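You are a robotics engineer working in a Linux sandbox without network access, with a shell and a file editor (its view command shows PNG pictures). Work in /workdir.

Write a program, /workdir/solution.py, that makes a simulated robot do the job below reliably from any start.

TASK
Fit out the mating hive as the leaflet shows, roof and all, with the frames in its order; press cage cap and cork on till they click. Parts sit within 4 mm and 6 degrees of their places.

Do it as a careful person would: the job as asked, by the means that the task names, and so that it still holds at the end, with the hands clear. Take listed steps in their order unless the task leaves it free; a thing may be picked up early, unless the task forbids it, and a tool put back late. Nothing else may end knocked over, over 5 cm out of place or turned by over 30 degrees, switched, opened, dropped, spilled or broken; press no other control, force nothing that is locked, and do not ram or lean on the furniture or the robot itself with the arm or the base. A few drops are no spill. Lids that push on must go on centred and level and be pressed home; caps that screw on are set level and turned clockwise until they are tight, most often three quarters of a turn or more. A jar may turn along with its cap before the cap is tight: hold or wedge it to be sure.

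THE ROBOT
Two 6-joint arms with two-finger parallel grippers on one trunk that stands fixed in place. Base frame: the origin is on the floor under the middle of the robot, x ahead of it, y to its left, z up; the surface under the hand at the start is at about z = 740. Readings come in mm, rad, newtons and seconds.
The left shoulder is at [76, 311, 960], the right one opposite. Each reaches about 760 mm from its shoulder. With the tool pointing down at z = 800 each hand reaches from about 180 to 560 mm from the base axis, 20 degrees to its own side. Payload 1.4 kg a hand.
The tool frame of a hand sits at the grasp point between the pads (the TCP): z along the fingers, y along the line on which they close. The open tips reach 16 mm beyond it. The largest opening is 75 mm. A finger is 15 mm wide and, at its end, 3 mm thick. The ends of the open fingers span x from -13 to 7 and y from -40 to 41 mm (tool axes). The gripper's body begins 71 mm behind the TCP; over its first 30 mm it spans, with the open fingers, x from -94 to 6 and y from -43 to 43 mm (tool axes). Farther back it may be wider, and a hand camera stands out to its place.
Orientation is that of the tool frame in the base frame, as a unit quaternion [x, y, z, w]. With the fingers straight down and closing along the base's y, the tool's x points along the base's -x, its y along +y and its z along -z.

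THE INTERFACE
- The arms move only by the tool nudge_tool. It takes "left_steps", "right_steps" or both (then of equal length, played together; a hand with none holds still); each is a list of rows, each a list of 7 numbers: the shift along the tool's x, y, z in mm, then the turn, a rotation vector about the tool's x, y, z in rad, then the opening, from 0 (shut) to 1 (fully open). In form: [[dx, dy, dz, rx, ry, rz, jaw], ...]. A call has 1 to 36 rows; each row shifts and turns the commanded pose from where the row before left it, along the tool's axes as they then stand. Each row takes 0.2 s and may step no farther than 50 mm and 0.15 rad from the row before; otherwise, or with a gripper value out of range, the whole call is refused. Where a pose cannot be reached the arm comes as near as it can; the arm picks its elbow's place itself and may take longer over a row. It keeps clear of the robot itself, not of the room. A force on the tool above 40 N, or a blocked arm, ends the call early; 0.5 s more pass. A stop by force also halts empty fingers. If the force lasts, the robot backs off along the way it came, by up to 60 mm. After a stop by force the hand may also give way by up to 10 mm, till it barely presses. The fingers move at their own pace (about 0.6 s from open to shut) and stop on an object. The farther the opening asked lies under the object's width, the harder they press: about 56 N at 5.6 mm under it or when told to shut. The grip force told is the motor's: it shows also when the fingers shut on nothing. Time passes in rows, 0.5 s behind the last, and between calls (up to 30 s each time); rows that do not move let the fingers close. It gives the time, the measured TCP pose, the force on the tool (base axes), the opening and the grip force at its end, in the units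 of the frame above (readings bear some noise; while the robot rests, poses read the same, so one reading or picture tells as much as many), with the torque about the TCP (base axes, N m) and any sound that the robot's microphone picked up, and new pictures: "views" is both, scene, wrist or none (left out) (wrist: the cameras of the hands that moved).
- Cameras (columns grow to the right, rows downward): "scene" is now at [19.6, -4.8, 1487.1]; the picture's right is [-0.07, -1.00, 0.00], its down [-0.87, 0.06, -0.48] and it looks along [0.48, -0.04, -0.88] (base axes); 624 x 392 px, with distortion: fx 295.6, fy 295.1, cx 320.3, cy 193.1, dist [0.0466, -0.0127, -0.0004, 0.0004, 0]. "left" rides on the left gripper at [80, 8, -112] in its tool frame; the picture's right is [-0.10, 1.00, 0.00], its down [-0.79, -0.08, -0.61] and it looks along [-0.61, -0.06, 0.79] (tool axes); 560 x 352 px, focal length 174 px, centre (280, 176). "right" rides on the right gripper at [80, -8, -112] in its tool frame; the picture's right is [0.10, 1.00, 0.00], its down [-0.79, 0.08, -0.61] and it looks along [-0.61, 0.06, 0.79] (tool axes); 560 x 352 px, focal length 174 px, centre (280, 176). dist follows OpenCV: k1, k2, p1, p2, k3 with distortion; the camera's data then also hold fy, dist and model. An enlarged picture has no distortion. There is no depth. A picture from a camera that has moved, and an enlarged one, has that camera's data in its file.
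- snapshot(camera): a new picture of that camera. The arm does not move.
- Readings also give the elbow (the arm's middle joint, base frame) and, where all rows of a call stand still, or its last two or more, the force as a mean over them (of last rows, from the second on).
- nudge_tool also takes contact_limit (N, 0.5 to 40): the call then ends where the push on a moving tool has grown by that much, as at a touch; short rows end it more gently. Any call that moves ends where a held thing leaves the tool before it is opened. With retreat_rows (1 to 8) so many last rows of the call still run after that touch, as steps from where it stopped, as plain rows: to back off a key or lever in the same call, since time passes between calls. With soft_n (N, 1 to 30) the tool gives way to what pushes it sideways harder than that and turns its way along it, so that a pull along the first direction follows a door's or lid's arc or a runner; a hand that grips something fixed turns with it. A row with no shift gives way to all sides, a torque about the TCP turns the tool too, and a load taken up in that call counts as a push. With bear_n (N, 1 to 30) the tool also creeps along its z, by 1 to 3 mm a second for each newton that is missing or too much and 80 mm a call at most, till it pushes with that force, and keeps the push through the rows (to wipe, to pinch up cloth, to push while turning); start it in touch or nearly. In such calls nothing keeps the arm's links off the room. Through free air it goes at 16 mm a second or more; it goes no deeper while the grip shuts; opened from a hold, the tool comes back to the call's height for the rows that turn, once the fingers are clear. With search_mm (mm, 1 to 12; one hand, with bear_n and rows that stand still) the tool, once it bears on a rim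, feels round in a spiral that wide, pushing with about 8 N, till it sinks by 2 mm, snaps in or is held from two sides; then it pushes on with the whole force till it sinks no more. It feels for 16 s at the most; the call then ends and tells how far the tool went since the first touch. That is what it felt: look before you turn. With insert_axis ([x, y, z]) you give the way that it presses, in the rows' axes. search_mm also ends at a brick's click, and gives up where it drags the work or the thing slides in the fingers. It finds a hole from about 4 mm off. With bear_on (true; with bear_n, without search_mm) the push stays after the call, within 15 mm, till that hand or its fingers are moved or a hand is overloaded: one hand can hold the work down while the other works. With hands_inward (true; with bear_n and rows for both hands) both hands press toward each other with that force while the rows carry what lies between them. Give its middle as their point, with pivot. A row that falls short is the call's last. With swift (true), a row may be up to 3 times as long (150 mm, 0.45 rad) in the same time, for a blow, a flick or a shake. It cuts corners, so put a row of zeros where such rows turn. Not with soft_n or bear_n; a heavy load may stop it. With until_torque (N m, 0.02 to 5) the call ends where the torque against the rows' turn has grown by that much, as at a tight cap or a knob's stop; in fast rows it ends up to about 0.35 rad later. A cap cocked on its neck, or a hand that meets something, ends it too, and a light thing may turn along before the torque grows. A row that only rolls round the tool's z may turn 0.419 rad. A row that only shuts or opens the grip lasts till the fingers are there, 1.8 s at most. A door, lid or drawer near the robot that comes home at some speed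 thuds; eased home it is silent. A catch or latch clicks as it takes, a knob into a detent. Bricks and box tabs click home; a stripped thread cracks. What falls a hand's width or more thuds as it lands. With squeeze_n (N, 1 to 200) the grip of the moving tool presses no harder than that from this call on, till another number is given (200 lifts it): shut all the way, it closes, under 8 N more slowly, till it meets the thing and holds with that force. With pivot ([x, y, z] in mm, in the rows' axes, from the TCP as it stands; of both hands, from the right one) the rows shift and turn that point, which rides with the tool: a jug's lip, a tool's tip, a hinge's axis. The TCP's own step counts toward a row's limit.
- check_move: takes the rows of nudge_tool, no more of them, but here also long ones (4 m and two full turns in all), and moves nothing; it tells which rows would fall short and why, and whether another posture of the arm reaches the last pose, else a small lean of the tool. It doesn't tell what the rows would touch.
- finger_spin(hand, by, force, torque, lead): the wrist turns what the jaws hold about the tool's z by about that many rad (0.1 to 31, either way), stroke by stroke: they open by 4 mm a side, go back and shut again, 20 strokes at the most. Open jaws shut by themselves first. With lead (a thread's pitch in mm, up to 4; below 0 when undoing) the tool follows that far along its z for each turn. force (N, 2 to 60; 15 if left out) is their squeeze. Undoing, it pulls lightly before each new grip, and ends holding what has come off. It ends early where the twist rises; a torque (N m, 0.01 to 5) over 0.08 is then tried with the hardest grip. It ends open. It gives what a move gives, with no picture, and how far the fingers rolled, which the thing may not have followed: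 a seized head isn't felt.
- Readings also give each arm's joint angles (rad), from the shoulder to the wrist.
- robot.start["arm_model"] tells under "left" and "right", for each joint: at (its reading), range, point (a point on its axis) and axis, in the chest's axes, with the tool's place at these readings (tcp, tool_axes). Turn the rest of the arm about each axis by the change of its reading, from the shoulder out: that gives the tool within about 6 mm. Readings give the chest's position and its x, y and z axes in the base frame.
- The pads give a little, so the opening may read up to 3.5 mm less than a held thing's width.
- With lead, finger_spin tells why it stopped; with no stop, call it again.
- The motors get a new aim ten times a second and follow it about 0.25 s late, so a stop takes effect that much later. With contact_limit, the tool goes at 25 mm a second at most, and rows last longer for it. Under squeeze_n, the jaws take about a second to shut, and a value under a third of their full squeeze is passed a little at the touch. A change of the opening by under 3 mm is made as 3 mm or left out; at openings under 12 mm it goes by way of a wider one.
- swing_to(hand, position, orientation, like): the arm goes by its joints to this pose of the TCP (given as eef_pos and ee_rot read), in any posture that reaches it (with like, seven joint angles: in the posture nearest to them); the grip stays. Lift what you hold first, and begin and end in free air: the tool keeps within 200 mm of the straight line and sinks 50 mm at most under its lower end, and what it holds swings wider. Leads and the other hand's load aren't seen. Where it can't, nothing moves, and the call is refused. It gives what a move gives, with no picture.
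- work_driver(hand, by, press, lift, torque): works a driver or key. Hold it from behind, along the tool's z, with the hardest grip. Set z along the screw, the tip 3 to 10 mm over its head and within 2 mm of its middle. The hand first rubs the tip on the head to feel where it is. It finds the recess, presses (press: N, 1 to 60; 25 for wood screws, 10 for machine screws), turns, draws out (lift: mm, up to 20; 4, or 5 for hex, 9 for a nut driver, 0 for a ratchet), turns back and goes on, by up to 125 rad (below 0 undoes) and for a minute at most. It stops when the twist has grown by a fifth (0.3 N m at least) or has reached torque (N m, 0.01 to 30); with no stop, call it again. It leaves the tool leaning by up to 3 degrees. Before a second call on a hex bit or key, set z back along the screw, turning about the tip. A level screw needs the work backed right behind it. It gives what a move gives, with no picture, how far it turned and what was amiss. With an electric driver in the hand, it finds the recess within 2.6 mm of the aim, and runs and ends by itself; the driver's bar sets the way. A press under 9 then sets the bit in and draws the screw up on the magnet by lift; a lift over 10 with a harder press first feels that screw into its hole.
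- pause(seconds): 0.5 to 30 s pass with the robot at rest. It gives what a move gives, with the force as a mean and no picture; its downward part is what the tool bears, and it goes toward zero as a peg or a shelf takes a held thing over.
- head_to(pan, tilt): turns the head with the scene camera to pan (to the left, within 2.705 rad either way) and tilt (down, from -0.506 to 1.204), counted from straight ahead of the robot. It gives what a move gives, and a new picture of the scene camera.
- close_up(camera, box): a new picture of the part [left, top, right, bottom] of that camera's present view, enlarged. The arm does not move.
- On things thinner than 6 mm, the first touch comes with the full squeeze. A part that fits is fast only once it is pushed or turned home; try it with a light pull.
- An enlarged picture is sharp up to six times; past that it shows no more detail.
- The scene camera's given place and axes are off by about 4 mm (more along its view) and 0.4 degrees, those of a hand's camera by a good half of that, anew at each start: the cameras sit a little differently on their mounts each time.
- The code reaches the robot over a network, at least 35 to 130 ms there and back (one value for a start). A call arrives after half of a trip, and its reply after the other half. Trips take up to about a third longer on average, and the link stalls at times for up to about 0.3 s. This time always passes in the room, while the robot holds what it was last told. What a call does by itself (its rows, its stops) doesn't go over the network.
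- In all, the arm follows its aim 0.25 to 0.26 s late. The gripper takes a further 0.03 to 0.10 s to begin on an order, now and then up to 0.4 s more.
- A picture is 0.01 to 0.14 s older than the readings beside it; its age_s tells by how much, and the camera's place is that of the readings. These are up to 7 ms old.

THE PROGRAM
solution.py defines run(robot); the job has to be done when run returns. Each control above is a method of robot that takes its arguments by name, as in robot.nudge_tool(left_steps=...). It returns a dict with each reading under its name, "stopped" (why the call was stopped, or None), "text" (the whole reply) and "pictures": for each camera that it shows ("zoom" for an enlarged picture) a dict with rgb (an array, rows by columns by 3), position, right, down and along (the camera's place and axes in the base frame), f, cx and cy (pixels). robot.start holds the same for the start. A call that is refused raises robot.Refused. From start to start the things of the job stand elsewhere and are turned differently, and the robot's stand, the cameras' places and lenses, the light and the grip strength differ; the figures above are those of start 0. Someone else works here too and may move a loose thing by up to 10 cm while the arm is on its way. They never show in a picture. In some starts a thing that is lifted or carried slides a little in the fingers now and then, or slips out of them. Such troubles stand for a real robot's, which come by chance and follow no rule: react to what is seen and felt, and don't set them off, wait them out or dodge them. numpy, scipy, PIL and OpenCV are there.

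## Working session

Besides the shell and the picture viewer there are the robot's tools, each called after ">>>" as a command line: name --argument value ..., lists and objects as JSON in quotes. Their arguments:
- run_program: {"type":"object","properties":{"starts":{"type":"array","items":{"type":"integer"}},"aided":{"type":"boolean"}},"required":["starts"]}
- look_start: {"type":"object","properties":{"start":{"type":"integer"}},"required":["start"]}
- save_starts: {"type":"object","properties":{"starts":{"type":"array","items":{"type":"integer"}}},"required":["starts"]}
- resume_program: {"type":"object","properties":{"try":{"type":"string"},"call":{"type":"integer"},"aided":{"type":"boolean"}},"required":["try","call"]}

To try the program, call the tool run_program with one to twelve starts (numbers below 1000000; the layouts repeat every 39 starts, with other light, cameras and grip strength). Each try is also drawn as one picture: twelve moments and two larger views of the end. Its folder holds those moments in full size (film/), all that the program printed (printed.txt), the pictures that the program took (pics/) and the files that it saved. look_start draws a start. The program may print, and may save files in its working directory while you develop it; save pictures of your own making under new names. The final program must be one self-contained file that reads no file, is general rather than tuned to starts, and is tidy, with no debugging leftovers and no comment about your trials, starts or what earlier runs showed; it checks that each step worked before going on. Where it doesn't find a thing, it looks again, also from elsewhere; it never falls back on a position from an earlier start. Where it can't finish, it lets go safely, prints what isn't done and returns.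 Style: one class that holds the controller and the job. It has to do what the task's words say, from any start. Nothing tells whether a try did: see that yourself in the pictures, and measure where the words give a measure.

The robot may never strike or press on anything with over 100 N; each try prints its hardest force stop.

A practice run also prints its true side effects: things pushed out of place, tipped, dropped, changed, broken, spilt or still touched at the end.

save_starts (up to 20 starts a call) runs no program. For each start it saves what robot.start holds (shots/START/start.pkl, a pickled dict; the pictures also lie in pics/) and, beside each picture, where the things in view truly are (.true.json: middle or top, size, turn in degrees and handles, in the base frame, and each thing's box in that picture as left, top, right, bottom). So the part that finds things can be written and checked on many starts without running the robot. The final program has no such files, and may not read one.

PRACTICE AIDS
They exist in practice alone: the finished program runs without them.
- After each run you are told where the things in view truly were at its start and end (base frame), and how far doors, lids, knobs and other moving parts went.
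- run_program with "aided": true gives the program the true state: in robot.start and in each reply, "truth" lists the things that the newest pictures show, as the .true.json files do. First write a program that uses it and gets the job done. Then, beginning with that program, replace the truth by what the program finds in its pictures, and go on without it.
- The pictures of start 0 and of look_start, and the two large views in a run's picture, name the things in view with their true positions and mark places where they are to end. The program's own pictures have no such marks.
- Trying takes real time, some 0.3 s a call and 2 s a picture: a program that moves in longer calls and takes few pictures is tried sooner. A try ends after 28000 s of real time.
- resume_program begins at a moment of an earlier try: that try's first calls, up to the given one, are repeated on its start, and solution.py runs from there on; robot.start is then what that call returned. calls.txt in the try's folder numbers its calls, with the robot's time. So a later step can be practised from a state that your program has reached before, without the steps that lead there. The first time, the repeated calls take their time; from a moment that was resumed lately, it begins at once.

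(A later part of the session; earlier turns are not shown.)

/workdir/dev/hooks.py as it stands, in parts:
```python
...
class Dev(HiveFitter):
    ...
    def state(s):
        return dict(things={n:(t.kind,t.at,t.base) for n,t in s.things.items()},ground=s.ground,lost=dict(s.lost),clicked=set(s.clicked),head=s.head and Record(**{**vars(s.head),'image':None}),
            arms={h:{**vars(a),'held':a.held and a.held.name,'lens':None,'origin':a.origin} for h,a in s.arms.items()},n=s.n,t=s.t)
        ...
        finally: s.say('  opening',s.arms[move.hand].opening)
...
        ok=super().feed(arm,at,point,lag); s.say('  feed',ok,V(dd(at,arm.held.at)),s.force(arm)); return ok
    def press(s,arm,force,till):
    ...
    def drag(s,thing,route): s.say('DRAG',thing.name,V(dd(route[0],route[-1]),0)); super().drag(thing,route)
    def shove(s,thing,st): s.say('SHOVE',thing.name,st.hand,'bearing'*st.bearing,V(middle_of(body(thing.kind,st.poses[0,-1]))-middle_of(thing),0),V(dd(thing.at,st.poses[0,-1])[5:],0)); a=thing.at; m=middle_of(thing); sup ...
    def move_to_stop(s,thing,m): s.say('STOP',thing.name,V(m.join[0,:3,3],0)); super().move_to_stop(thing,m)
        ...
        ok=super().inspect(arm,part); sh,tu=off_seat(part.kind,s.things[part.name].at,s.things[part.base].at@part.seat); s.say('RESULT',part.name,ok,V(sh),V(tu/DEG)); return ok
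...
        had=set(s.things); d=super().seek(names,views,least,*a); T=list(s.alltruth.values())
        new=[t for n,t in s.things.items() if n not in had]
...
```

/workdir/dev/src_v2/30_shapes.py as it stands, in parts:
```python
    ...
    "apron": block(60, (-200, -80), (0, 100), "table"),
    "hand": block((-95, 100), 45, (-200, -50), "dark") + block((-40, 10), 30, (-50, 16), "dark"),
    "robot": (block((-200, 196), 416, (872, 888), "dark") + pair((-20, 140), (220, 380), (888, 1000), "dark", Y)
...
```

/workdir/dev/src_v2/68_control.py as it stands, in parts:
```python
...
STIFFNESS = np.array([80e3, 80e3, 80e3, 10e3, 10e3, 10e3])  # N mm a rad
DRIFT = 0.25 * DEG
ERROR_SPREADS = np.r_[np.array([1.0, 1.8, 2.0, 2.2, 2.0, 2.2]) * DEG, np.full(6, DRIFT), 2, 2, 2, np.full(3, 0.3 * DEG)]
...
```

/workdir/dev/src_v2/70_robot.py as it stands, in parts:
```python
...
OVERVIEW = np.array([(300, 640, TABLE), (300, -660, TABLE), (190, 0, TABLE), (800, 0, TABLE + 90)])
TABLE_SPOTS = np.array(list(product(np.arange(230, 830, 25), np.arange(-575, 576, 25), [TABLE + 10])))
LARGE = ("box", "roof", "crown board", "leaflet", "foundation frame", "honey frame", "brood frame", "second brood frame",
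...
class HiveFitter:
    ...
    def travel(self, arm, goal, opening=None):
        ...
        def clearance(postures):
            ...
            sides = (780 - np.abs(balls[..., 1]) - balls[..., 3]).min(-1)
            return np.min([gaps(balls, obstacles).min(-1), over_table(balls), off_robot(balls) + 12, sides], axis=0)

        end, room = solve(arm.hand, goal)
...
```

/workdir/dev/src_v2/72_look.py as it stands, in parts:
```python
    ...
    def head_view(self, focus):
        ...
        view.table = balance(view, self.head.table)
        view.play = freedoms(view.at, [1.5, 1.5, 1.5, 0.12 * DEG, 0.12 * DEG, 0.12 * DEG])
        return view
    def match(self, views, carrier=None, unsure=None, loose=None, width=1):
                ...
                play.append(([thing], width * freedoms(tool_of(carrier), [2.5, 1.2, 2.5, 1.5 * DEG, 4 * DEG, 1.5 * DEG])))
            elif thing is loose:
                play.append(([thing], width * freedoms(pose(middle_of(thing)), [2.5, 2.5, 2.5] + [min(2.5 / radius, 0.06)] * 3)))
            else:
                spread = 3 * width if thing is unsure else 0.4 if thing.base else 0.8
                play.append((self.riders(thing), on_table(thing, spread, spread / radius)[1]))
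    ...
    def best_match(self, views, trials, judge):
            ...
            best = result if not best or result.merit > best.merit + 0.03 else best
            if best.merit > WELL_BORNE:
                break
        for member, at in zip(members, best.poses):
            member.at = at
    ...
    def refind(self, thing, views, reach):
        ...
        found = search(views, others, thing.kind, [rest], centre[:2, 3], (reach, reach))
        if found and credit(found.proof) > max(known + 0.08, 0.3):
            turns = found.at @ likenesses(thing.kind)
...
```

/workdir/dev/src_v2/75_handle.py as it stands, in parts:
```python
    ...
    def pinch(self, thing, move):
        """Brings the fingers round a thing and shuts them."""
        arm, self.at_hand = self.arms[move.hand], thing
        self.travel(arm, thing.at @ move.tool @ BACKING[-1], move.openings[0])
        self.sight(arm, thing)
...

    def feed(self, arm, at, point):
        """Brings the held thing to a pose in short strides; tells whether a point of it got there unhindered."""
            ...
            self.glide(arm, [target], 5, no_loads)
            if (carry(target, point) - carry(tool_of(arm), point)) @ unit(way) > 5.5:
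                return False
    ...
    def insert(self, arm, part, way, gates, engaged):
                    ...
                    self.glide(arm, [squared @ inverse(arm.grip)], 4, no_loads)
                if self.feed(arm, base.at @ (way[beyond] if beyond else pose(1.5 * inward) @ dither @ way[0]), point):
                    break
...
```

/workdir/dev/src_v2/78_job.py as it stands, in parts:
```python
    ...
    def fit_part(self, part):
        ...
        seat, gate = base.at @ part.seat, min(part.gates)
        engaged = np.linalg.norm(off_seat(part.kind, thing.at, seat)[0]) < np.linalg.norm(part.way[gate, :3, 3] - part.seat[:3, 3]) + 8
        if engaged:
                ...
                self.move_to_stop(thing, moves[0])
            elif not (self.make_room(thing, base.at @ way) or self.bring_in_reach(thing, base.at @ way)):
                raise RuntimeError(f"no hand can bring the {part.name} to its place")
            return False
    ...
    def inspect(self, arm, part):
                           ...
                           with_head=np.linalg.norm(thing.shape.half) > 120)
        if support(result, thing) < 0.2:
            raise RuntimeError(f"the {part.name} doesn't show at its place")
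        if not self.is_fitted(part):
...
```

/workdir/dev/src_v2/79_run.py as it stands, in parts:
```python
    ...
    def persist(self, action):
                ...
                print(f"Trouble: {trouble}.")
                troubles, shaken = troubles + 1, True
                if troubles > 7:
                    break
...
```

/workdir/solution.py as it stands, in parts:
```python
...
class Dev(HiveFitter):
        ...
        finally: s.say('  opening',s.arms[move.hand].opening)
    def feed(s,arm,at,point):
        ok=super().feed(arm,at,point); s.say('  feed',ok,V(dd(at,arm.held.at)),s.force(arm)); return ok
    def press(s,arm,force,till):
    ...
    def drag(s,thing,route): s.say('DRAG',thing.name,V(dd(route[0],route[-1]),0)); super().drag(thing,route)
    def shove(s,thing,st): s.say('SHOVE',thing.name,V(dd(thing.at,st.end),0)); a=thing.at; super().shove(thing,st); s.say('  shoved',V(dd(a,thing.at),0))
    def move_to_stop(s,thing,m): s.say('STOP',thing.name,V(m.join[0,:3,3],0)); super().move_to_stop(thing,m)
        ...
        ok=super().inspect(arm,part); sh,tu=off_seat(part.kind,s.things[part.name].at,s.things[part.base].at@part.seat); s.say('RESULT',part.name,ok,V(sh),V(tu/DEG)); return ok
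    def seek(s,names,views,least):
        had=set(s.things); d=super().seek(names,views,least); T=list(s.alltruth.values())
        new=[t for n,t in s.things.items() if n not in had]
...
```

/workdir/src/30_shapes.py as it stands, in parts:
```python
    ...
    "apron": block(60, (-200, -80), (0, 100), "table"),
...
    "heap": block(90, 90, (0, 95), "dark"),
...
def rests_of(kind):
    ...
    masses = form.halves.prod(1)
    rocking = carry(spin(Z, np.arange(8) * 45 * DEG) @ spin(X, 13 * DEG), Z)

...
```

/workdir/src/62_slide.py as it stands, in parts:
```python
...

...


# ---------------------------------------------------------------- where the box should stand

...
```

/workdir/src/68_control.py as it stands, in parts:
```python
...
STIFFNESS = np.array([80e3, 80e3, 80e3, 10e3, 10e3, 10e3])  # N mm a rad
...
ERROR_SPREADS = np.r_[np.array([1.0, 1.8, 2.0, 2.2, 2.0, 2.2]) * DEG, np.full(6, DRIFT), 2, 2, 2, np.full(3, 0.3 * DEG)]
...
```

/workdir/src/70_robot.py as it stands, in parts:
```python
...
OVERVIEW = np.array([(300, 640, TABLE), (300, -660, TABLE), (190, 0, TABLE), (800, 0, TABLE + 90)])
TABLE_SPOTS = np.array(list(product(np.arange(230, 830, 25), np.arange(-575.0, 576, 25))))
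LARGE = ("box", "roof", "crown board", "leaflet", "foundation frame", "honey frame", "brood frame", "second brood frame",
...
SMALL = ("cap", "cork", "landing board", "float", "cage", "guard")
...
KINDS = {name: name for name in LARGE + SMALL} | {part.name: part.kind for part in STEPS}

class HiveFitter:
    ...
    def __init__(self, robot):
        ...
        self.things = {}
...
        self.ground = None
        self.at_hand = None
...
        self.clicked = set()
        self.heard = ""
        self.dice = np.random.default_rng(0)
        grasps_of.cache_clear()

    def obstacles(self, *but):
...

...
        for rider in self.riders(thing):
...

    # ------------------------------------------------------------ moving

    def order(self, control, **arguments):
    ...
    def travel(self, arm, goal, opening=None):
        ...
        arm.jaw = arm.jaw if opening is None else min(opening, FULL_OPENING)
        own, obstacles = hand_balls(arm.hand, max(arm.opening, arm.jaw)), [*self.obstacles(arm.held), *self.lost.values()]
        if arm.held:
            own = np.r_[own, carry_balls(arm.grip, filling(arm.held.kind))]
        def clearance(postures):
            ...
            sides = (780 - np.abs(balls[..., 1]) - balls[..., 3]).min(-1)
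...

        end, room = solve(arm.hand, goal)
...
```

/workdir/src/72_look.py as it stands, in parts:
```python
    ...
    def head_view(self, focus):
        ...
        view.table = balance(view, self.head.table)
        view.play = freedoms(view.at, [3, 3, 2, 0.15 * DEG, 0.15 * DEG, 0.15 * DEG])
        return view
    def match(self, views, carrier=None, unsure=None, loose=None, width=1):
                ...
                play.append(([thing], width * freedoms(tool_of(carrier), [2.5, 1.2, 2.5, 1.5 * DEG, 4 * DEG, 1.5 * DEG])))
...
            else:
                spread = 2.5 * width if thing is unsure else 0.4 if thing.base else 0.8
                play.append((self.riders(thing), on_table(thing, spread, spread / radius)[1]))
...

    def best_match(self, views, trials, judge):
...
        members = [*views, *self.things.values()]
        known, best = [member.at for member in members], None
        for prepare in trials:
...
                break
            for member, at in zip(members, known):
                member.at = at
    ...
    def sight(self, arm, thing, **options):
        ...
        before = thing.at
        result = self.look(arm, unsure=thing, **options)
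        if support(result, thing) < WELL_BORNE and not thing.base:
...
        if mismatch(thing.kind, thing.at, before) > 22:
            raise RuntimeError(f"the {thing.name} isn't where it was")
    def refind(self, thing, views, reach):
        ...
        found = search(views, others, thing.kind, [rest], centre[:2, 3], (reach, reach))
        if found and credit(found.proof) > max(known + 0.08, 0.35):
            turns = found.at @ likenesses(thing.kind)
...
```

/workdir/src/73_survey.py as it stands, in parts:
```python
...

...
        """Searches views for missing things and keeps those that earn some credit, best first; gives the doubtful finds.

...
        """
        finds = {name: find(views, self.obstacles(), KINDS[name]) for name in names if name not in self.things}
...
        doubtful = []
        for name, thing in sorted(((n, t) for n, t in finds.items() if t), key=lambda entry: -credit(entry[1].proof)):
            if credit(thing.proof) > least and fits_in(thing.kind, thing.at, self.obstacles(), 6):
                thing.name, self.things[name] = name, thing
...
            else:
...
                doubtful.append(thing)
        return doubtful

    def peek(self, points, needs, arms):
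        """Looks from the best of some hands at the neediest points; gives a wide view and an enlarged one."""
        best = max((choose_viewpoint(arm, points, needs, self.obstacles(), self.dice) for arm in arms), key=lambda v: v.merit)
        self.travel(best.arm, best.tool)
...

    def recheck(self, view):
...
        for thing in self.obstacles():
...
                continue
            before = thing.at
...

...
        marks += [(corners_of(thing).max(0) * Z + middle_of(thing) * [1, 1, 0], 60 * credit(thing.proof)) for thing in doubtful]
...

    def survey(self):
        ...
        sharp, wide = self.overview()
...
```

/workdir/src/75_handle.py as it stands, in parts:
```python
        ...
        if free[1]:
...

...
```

```bash
cd /workdir && cd tools && python3 - <<'E'
from ed import *
sub('30_shapes.py','spin(X, 7 * DEG)','spin(X, 13 * DEG)')
sub('68_control.py','DRIFT = 0.25 * DEG','DRIFT = 0.4 * DEG')
# ---- robot
sub('70_robot.py','''        self.ground = None
        self.at_hand = None
''','''        self.lost = {}
        self.ground = None
        self.at_hand = None
        self.fetched = []
''')
sub('70_robot.py','''        self.dice = np.random.default_rng(0)
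''','''        self.dice = np.random.default_rng(0)
        grasps_of.cache_clear()
''')
sub('70_robot.py','''    # ------------------------------------------------------------ moving
''','''    def forget(self, thing):
        """Drops what was known of a thing; the arms keep off the place where it was last till it is found."""
        for rider in self.riders(thing):
            self.lost[rider.name] = body("heap", pose((*middle_of(rider)[:2], TABLE)))
            self.clicked.discard(rider.name)
            del self.things[rider.name]

    # ------------------------------------------------------------ moving
''')
sub('70_robot.py','self.obstacles(arm.held)\n        if arm.held:','[*self.obstacles(arm.held), *self.lost.values()]\n        if arm.held:')
sub('70_robot.py','''            return np.min([gaps(balls, obstacles).min(-1), over_table(balls), off_robot(balls) + 12, sides], axis=0)
''','''            as_read = off_robot(carry_balls(forward(arm.hand, postures - offsets_of(arm)), own[:len(HAND)]))
            return np.min([gaps(balls, obstacles).min(-1), over_table(balls), off_robot(balls), as_read, sides], axis=0)
''')
# ---- look
sub('72_look.py','[1.5, 1.5, 1.5, 0.12 * DEG, 0.12 * DEG, 0.12 * DEG]','[3, 3, 2, 0.15 * DEG, 0.15 * DEG, 0.15 * DEG]')
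sub('72_look.py','''            elif thing is loose:
                play.append(([thing], width * freedoms(pose(middle_of(thing)), [2.5, 2.5, 2.5] + [min(2.5 / radius, 0.06)] * 3)))
''','''            elif thing is loose or (thing is unsure and not thing.base and not lies_firmly(thing)):
                play.append(in_the_air(thing, 2.5 * width, width * min(2.5 / radius, 0.06)))
''')
sub('72_look.py','spread = 3 * width if','spread = 2.5 * width if')
cut('72_look.py','    def best_match','        members = ','''    def best_match(self, views, trials, judge):
        """Tries ways to match views, each from what was known, and keeps the best; the last only if none is well borne out."""
''')
sub('72_look.py','''        for prepare in trials:
''','''        for prepare in trials:
            if prepare is trials[-1] and best.merit > WELL_BORNE + 0.03:
                break
''')
sub('72_look.py','''            if best.merit > WELL_BORNE:
                break
''','')
cut('72_look.py','        if support(result, thing) < WELL_BORNE and not thing.base:','        if mismatch(thing.kind, thing.at, before)','''        if support(result, thing) < WELL_BORNE and not thing.base:
            if max(self.refind(thing, result.views, 125), support(result, thing) - 0.05) < 0.22 and thing.kind != "box":
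                self.forget(thing)
                raise RuntimeError(f"the {thing.name} is gone")
''')
sub('72_look.py','max(known + 0.08, 0.3)','max(known + 0.08, 0.35)')
# ---- survey
cut('73_survey.py','    def seek(','        doubtful = []','''    def seek(self, names, views, least, attitudes=rests_of):
        """Searches views for missing things and keeps those that earn some credit, best first; gives the doubtful finds.

        A lost thing may lie in any of its attitudes near where it was last.
        """
        finds = {name: find(views, self.obstacles(), KINDS[name]) for name in names if name not in self.things}
        for name in finds.keys() & self.lost.keys():
            if not finds[name] or credit(finds[name].proof) < SURE:
                finds[name] = best_of([finds[name], search(views, self.obstacles(), KINDS[name], attitudes(KINDS[name]),
                                                           self.lost[name].at[:2, 3], (170, 170), fallen=True)])
''')
sub('73_survey.py','''                thing.name, self.things[name] = name, thing
''','''                thing.name, self.things[name] = name, thing
                self.lost.pop(name, None)
''')
sub('73_survey.py','''            else:
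                doubtful.append(thing)''','''            else:
                thing.name = name
                doubtful.append(thing)''')
cut('73_survey.py','    def recheck(',None,'''    def recheck(self, view):
        """Follows the loose things that have slid, and forgets those that should show but don't."""
        for thing in self.obstacles():
            if thing.base or thing.kind == "leaflet" or proof([view], self.obstacles(), thing).share < 0.5:
                continue
            before = thing.at
            result = fit([view], self.obstacles(), [thing], [(self.riders(thing), on_table(thing, 4, 2 * DEG)[1])])
            if support(result, thing) < 0.3:
                self.shift(thing, before)
            if thing.kind in ("box", *CLEARING) and credit(proof([view], self.obstacles(), thing)) < FAIR:
                if self.refind(thing, [view], 125) < 0.15 and thing.kind != "box":
                    self.forget(thing)

    def worth_a_look(self, unseen, doubtful, uncalibrated):
        """Points that the next look should show, and how much each is needed."""
        marks = [(thing.at[:3, 3] + 1.02 * (corner - thing.at[:3, 3]), 0.3 * uncalibrated)
                 for thing in self.obstacles() for corner in corners_of(thing)[:8]]
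        marks += [(corners_of(thing).max(0) * Z + middle_of(thing) * [1, 1, 0], 60 * credit(thing.proof)) for thing in doubtful]
        spots = np.c_[TABLE_SPOTS, heights_at(TABLE_SPOTS, self.obstacles()) + 10]
        needs = (spots[:, 2] < TABLE + 15) * (0.1 if self.lost else 1.0)
        for heap in self.lost.values():
            needs += 3 * np.exp(-((TABLE_SPOTS - heap.at[:2, 3]) ** 2).sum(1) / 120 ** 2)
        return np.array([*spots, *(point for point, _ in marks)]), np.r_[needs * unseen, [need for _, need in marks]]

    def survey(self):
        """Looks over the table, from the head and then from the hands, till every part is found."""
        sharp, wide = self.overview()
        self.recheck(sharp)
        views, unseen, first = [sharp], np.ones(len(TABLE_SPOTS)), self.ground is None
        for turn in range(9):
            doubtful = self.seek(list(self.lost), views, SURE + 0.1 * (not turn) - 0.03 * turn, leanings if turn % 3 == 2 else rests_of)
            for name in LARGE:
                if name not in self.lost and (name != "feeder" or "rack" in self.things) and (first or name in PARTS):
                    doubtful += self.seek([name], views + [wide] * (name == "leaflet"), FAIR - 0.02 * turn)
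            if first and not turn:
                self.align(sharp)
            doubtful += self.seek([name for name in SMALL if name not in self.lost], views, SURE - 0.025 * turn)
            missing = [name for name in (KINDS if first and turn < 4 else PARTS) if name not in self.things]
            uncalibrated = [arm for arm in self.arms.values() if not arm.calibrated]
            if not missing and not uncalibrated:
                if first:
                    self.ground = ConvexHull(np.concatenate([corners_of(thing)[:, :2] for thing in self.obstacles()])).equations
                return True
            for thing in doubtful if turn > 1 else ():
                if thing.name in SMALL and (first or thing.name not in self.lost):
                    self.lost[thing.name] = body("heap", pose((*middle_of(thing)[:2], TABLE)))
            points, needs = self.worth_a_look(unseen, doubtful, bool(uncalibrated))
            if not turn:
                unseen *= 1 - 0.9 * sharpness(sharp, self.obstacles(), points[:len(unseen)])
                points, needs = self.worth_a_look(unseen, doubtful, bool(uncalibrated))
            views[1:] = self.peek(points, needs, uncalibrated or self.arms.values())
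            unseen *= 1 - 0.9 * sharpness(views[-1], self.obstacles(), points[:len(unseen)])
        raise RuntimeError("nothing is seen of the " + ", ".join(missing))
''')
sub('73_survey.py','choose_viewpoint(arm, points, needs, self.obstacles(), self.dice) for arm in arms), key=lambda v: v.merit)','choose_viewpoint(arm, points, needs, self.obstacles(), self.dice) for arm in arms), key=lambda v: v.merit)')
sub('70_robot.py','np.arange(-575, 576, 25), [TABLE + 10])))','np.arange(-575.0, 576, 25))))')
sub('70_robot.py','''KINDS = {''','''PARTS = ("box", *(part.name for part in STEPS))
KINDS = {''')
# ---- handle
sub('75_handle.py','arm, self.at_hand = self.arms[move.hand], thing\n','arm, self.at_hand = self.arms[move.hand], (thing.kind, move.tool)\n')
sub('75_handle.py','''        back = tool_of(arm) @ BACKING
        self.glide(arm, back[np.minimum.accumulate(solve(arm.hand, back)[1] > -0.03) | [True, False, False, False]])
''','''        back = tool_of(arm) @ BACKING
        balls = carry_balls(back, hand_balls(arm.hand, arm.opening))
        margins = np.minimum(gaps(balls, self.obstacles(), 2.0).min(1), off_robot(balls) - 8)
        free = np.minimum.accumulate((solve(arm.hand, back)[1] > -0.03) & (margins > margins[0] - 3))
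        if free[1]:
            self.glide(arm, back[free][1:])
''')
sub('75_handle.py','def feed(self, arm, at, point):','def feed(self, arm, at, point, lag=5.5):')
sub('75_handle.py','@ unit(way) > 5.5:','@ unit(way) > lag:')
sub('75_handle.py','dither @ way[0]), point):','dither @ way[0]), point, part.lag):')
# ---- slide
cut('77_slide.py','    def shove(','        result = self.look','''    def shove(self, thing, stroke):
        """Moves a thing with a stroke of the shut fingers."""
        arm, direction = self.arms[stroke.hand], unit(stroke.shift)
        way, change = inverse(thing.at) @ stroke.way, inverse(thing.at) @ stroke.poses[0, -1]
        above = pose(8 * Z * stroke.bearing)
        self.travel(arm, above @ stroke.way[0] @ BACKING[-1], 0)
        self.sight(arm, thing)
        way = thing.at @ way
        self.glide(arm, [above @ way[0] @ BACKING[1]], 8)
        self.settle(arm, above @ way[0] @ BACKING[1], 12 * Z, miss_weights(Z, 1, 15), 2, 3)
        self.glide(arm, [above @ way[0], way[0]], 5, no_loads)
        force = RUBS.get(thing.kind, 0.3) * direction + stroke.bearing * BEARING * (0.6 * direction - Z)
        self.glide(arm, way[1:], 6, lambda tools: wrench_at(carry(tools, 12 * Z), force))
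        start, thing.at = thing.at, thing.at @ change
        self.relax(arm)
        self.glide(arm, above @ pose(-5 * direction * (not stroke.bearing)) @ tool_of(arm) @ BACKING[[0, 1, 3]])
''')
# ---- job
cut('78_job.py','    def stops_for','    def is_fitted','''    def stops_for(self, thing, kept_clear=(), rests=1):
        """Ways to set a thing down, in its first few rests, that leave the floor before the entrance free."""
        apron = [body("apron", self.things["box"].at)] * (not self.things["guard"].base)
        return [way for rest in rests_of(thing.kind)[:rests]
                for way in free_stops(thing.kind, rest, self.obstacles(thing), [*apron, *kept_clear], self.ground)]

    def plan(self, thing, goals, ignored=()):
        """The moves that take a thing to one of some ways, were some other things gone; None if there are none."""
        obstacles, upright = self.obstacles(thing, *ignored), thing.at[2, :3] @ rests_of(thing.kind)[0][2, :3] > 0.9
        return choose_moves(grasps_of(thing.kind), lifting_way(thing.kind, thing.at, obstacles), goals,
                            partial(self.stops_for, thing, rests=1 if upright else 4), obstacles)

    def plan_shove(self, thing, goals, ignored=()):
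        """A stroke toward where a hand can take a thing, best with a grasp that suits its only goal; None if none helps."""
        grasps, obstacles = grasps_of(thing.kind), self.obstacles(thing, *ignored)
        choices = [np.tile(np.isfinite(rough_costs(grasps, turned_about(thing))).any((0, 1)), (2, 1))]
        if len(goals) == 1:
            balls = carry_balls(goals[0][0] @ grasps.tools, hand_balls("left", grasps.widths + 9))
            suited = np.isfinite(rough_costs(grasps, goals)[0]) & (gaps(balls, obstacles).min(1) > 1)
            choices.append(choices[0] & np.repeat(suited.reshape(2, -1, grasps.alike).any(2), grasps.alike, axis=1))
        return next(filter(None, (choose_shove(thing, useful, obstacles, self.dice) for useful in choices if useful.any())), None)

    def move_to_stop(self, thing, move):
        self.set_down(self.take(thing, move), move.join, move.openings[1])

    def clear_away(self, thing, kept_clear, staying):
        """Takes a loose thing a step toward a place where it is out of the way; tells whether it could."""
        if thing.kind == "box":
            stand = choose_stand(self.things, self.ground, kept_clear)
            return len(stand.route) > 1 and self.move_box(stand, staying)
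        stops = self.stops_for(thing, kept_clear) or self.stops_for(thing, kept_clear[-2:])
        moves = self.plan(thing, stops)
        if moves:
            self.move_to_stop(thing, moves[0])
        return bool(moves) or self.unblock(thing, stops, staying)

    def unblock(self, thing, goals, staying):
        """Shoves a thing that no hand can bring to its goals, or clears away what keeps the hand off; tells whether it could."""
        ends = np.array([[*middle_of(thing), 0], *[[*way[-1, :3, 3], 0] for way in goals if len(goals) == 1]])
        near = [other for other in self.obstacles(thing, *staying) if not other.base and gaps(ends, [other], 240.0).min() < 240]
        loose = sorted((other for other in near if other.kind in CLEARING), key=lambda other: -CLEARING[other.kind])
        boxes = [other for other in near if other.kind == "box"]
        for planner, ignored in ((self.plan_shove, []), (self.plan, loose), (self.plan_shove, loose),
                                 (self.plan, boxes and boxes + loose), (self.plan_shove, boxes and boxes + loose)):
            found = (ignored or planner == self.plan_shove and ignored is not boxes) and planner(thing, goals, ignored)
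            if not found:
                continue
            for other in ignored:
                fewer = [kept for kept in ignored if kept is not other]
                without = fewer and planner(thing, goals, fewer)
                ignored, found = (fewer, without) if without else (ignored, found)
            if not ignored:
                self.shove(thing, found)
                return True
            if len(staying) < 3 and any(self.clear_away(other, lanes_of(thing, found), [*staying, thing]) for other in ignored[::-1]):
                return True
        return False

    def shut_in(self, stand):
        """The loose parts that no hand could take, were the box at the end of its route."""
        fixed = [thing for thing in self.obstacles() if thing.name not in PARTS]
        for part in STEPS:
            thing = self.things[part.name]
            if not thing.base and part.kind in CLEARING and self.fetched.count(part.name) < 4:
                hold = partial(best_hold, grasps_of(part.kind), lifting_way(part.kind, thing.at, fixed))
                if not hold([*fixed, body("box", stand.route[-1])]) and (CLEARING[part.kind] < 20 or hold(fixed)):
                    yield thing

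    def move_box(self, stand, staying, fetched=()):
        """Clears one thing out of the box's way, or else slides the box along its route; tells whether it could."""
        kept_clear = [body("box", at) for at in stand.route] + [body("apron", stand.route[-1])]
        for thing in [*stand.blockers, *fetched]:
            self.fetched.append(thing.name)
            blocks = any(thing is other for other in stand.blockers)
            if self.clear_away(thing, kept_clear, [*staying, *[self.things["box"]] * blocks]):
                return True
        if len(stand.route) > 1 and not stand.blockers:
            self.drag(self.things["box"], smoothed(stand.route))
            return True
        return False

    def place_box(self):
        """Turns and slides the box toward where the arms can work on it; tells whether it already stands there."""
        stand = choose_stand(self.things, self.ground)
        if self.move_box(stand, [], list(self.shut_in(stand))):
            return False
        if stand.blockers:
            raise RuntimeError(f"the {stand.blockers[0].name} is in the box's way")
        return True

''')
cut('78_job.py','        engaged = np.linalg','        if engaged:','''        (shift, turn), outward = off_seat(part.kind, thing.at, seat), part.way[gate, :3, 3] - part.seat[:3, 3]
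        engaged = (np.linalg.norm(turn) < 22 * DEG and np.linalg.norm(np.cross(shift, unit(outward))) < 13
                   and np.linalg.norm(shift) < np.linalg.norm(outward) + 8)
''')
sub('78_job.py','''            elif not (self.make_room(thing, base.at @ way) or self.bring_in_reach(thing, base.at @ way)):
''','''            elif not self.unblock(thing, [base.at @ way], [self.things["box"]]) and (self.things["crown board"].base or self.place_box()):
''')
sub('78_job.py','''        if support(result, thing) < 0.2:
''','''        if support(result, thing) < 0.25:
            self.forget(thing)
''')
sub('62_slide.py','''# ---------------------------------------------------------------- where the box''','''def lanes_of(thing, found):
    """Bodies that stand for the room which some moves of a thing, or a stroke on it, take up."""
    if isinstance(found, list):
        return [body("hand", way[k] @ move.tool) for move in found for way in (move.leave, move.join) for k in (0, -1)]
    return [body(thing.kind, at) for at in found.poses[0]] + [body("hand", at) for at in found.way[::-2]]


# ---------------------------------------------------------------- where the box''')
sub('30_shapes.py','''"hand": block((-95, 100), 45, (-200, -50), "dark") + block((-40, 10), 30, (-50, 16), "dark"),''','''"hand": (block((-95, 15), 48, (-110, -50), "dark") + block((-40, 10), 30, (-50, 16), "dark")
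             + block((0, 105), 28, (-140, -95), "dark") + block((-90, 0), 45, (-280, -110), "dark")),''')
# ---- run
sub('79_run.py','''        else:
            self.let_go(arm, max(arm.jaw, arm.opening + 10))
''','''        else:
            if arm.held and len(arm.origin.leave) > 1:
                self.forget(arm.held)
            self.let_go(arm, max(arm.jaw, arm.opening + 10))
''')
sub('79_run.py','''                troubles, shaken = troubles + 1, True
''','''                if self.at_hand:
                    shun(*self.at_hand)
                troubles, shaken, self.at_hand = troubles + 1, True, None
''')
sub('/workdir/dev/hooks.py','ground=s.ground,','ground=s.ground,lost=dict(s.lost),')
sub('/workdir/dev/hooks.py',"def feed(s,arm,at,point):\n        ok=super().feed(arm,at,point)","def feed(s,arm,at,point,lag=5.5):\n        ok=super().feed(arm,at,point,lag)")
sub('/workdir/dev/hooks.py',"s.say('SHOVE',thing.name,V(dd(thing.at,st.end),0))","s.say('SHOVE',thing.name,st.hand,'bearing'*st.bearing,V(middle_of(body(thing.kind,st.poses[0,-1]))-middle_of(thing),0),V(dd(thing.at,st.poses[0,-1])[5:],0))")
sub('/workdir/dev/hooks.py',"a=thing.at; super().shove(thing,st); s.say('  shoved',V(dd(a,thing.at),0))","a=thing.at; m=middle_of(thing); super().shove(thing,st); s.say('  shoved',V(middle_of(thing)-m,0),V(dd(a,thing.at)[5:],0))")
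sub('/workdir/dev/hooks.py',"def seek(s,names,views,least):\n        had=set(s.things); d=super().seek(names,views,least)","def seek(s,names,views,least,*a):\n        had=set(s.things); d=super().seek(names,views,least,*a)")
sub('/workdir/tools/mock.py',"s.say('shove(%s,%s%.0f)'%(thing.name[:5],st.hand[0],st.merit))","s.say('%s(%s,%s%.0f,%.0f)'%('draw' if st.bearing else 'shove',thing.name[:5],st.hand[0],np.linalg.norm(st.shift),diff(thing.at,st.poses[0,-1])[5]))")
sub('/workdir/tools/mock.py',"for _ in range(12):","for _ in range(20):")
E
cd .. && python3 build.py && cd tools && grep -n "def layouts" -A4 data.py >/dev/null && python3 - <<'E'
from data import *
L=layouts()
print([(k,[n for n in PARTS if n not in W]) for k,W in enumerate(L) if any(n not in W for n in PARTS)])
E
timeout 500 python3 mock.py 1 2>&1 | tail -30
```

```text
[(6, ['cap']), (22, ['cork']), (35, ['cap']), (36, ['cap']), (38, ['cap'])]
  File "/workdir/dev/hive.py", line 2244, in clear_away
    return bool(moves) or self.unblock(thing, stops, staying)
                          ~~~~~~~~~~~~^^^^^^^^^^^^^^^^^^^^^^^
  File "/workdir/dev/hive.py", line 2264, in unblock
    if len(staying) < 3 and any(self.clear_away(other, lanes_of(thing, found), [*staying, thing]) for other in ignored[::-1]):
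                            ~~~^^^^^^^^^^^^^^^^^^^^^^^^^^^^^^^^^^^^^^^^^^^^^^^^^^^^^^^^^^^^^^^^^^^^^^^^^^^^^^^^^^^^^^^^^^^^^^
  File "/workdir/dev/hive.py", line 2264, in <genexpr>
    if len(staying) < 3 and any(self.clear_away(other, lanes_of(thing, found), [*staying, thing]) for other in ignored[::-1]):
                                ~~~~~~~~~~~~~~~^^^^^^^^^^^^^^^^^^^^^^^^^^^^^^^^^^^^^^^^^^^^^^^^^^
  File "/workdir/dev/hive.py", line 2244, in clear_away
    return bool(moves) or self.unblock(thing, stops, staying)
                          ~~~~~~~~~~~~^^^^^^^^^^^^^^^^^^^^^^^
  File "/workdir/dev/hive.py", line 2264, in unblock
    if len(staying) < 3 and any(self.clear_away(other, lanes_of(thing, found), [*staying, thing]) for other in ignored[::-1]):
                            ~~~^^^^^^^^^^^^^^^^^^^^^^^^^^^^^^^^^^^^^^^^^^^^^^^^^^^^^^^^^^^^^^^^^^^^^^^^^^^^^^^^^^^^^^^^^^^^^^
  File "/workdir/dev/hive.py", line 2264, in <genexpr>
    if len(staying) < 3 and any(self.clear_away(other, lanes_of(thing, found), [*staying, thing]) for other in ignored[::-1]):
                                ~~~~~~~~~~~~~~~^^^^^^^^^^^^^^^^^^^^^^^^^^^^^^^^^^^^^^^^^^^^^^^^^^
  File "/workdir/dev/hive.py", line 2238, in clear_away
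    stand = choose_stand(self.things, self.ground, kept_clear)
  File "/workdir/dev/hive.py", line 1491, in choose_stand
    totals += 4 * (totals > 0) + 500 * np.any([floor_gaps("box", poses, lane) < 5 for lane in kept_clear], axis=0)
                                               ~~~~~~~~~~^^^^^^^^^^^^^^^^^^^^
  File "/workdir/dev/hive.py", line 1461, in floor_gaps
    return (np.linalg.norm(outside.clip(0), axis=-1) + outside.max(-1).clip(max=0) - balls[:, 3]).min(-1)
           ~~~~~~~~~~~~~~~~~~~~~~~~~~~~~~~~~~~~~~~~~~~~~~~~~~~~~~~~~~~~~~~~~~~~~~~~~~~~~~~~~~~~~~~~~~^^^^
    return umr_minimum(a, axis, None, out, keepdims, initial, where)
ValueError: zero-size array to reduction operation minimum which has no identity
```

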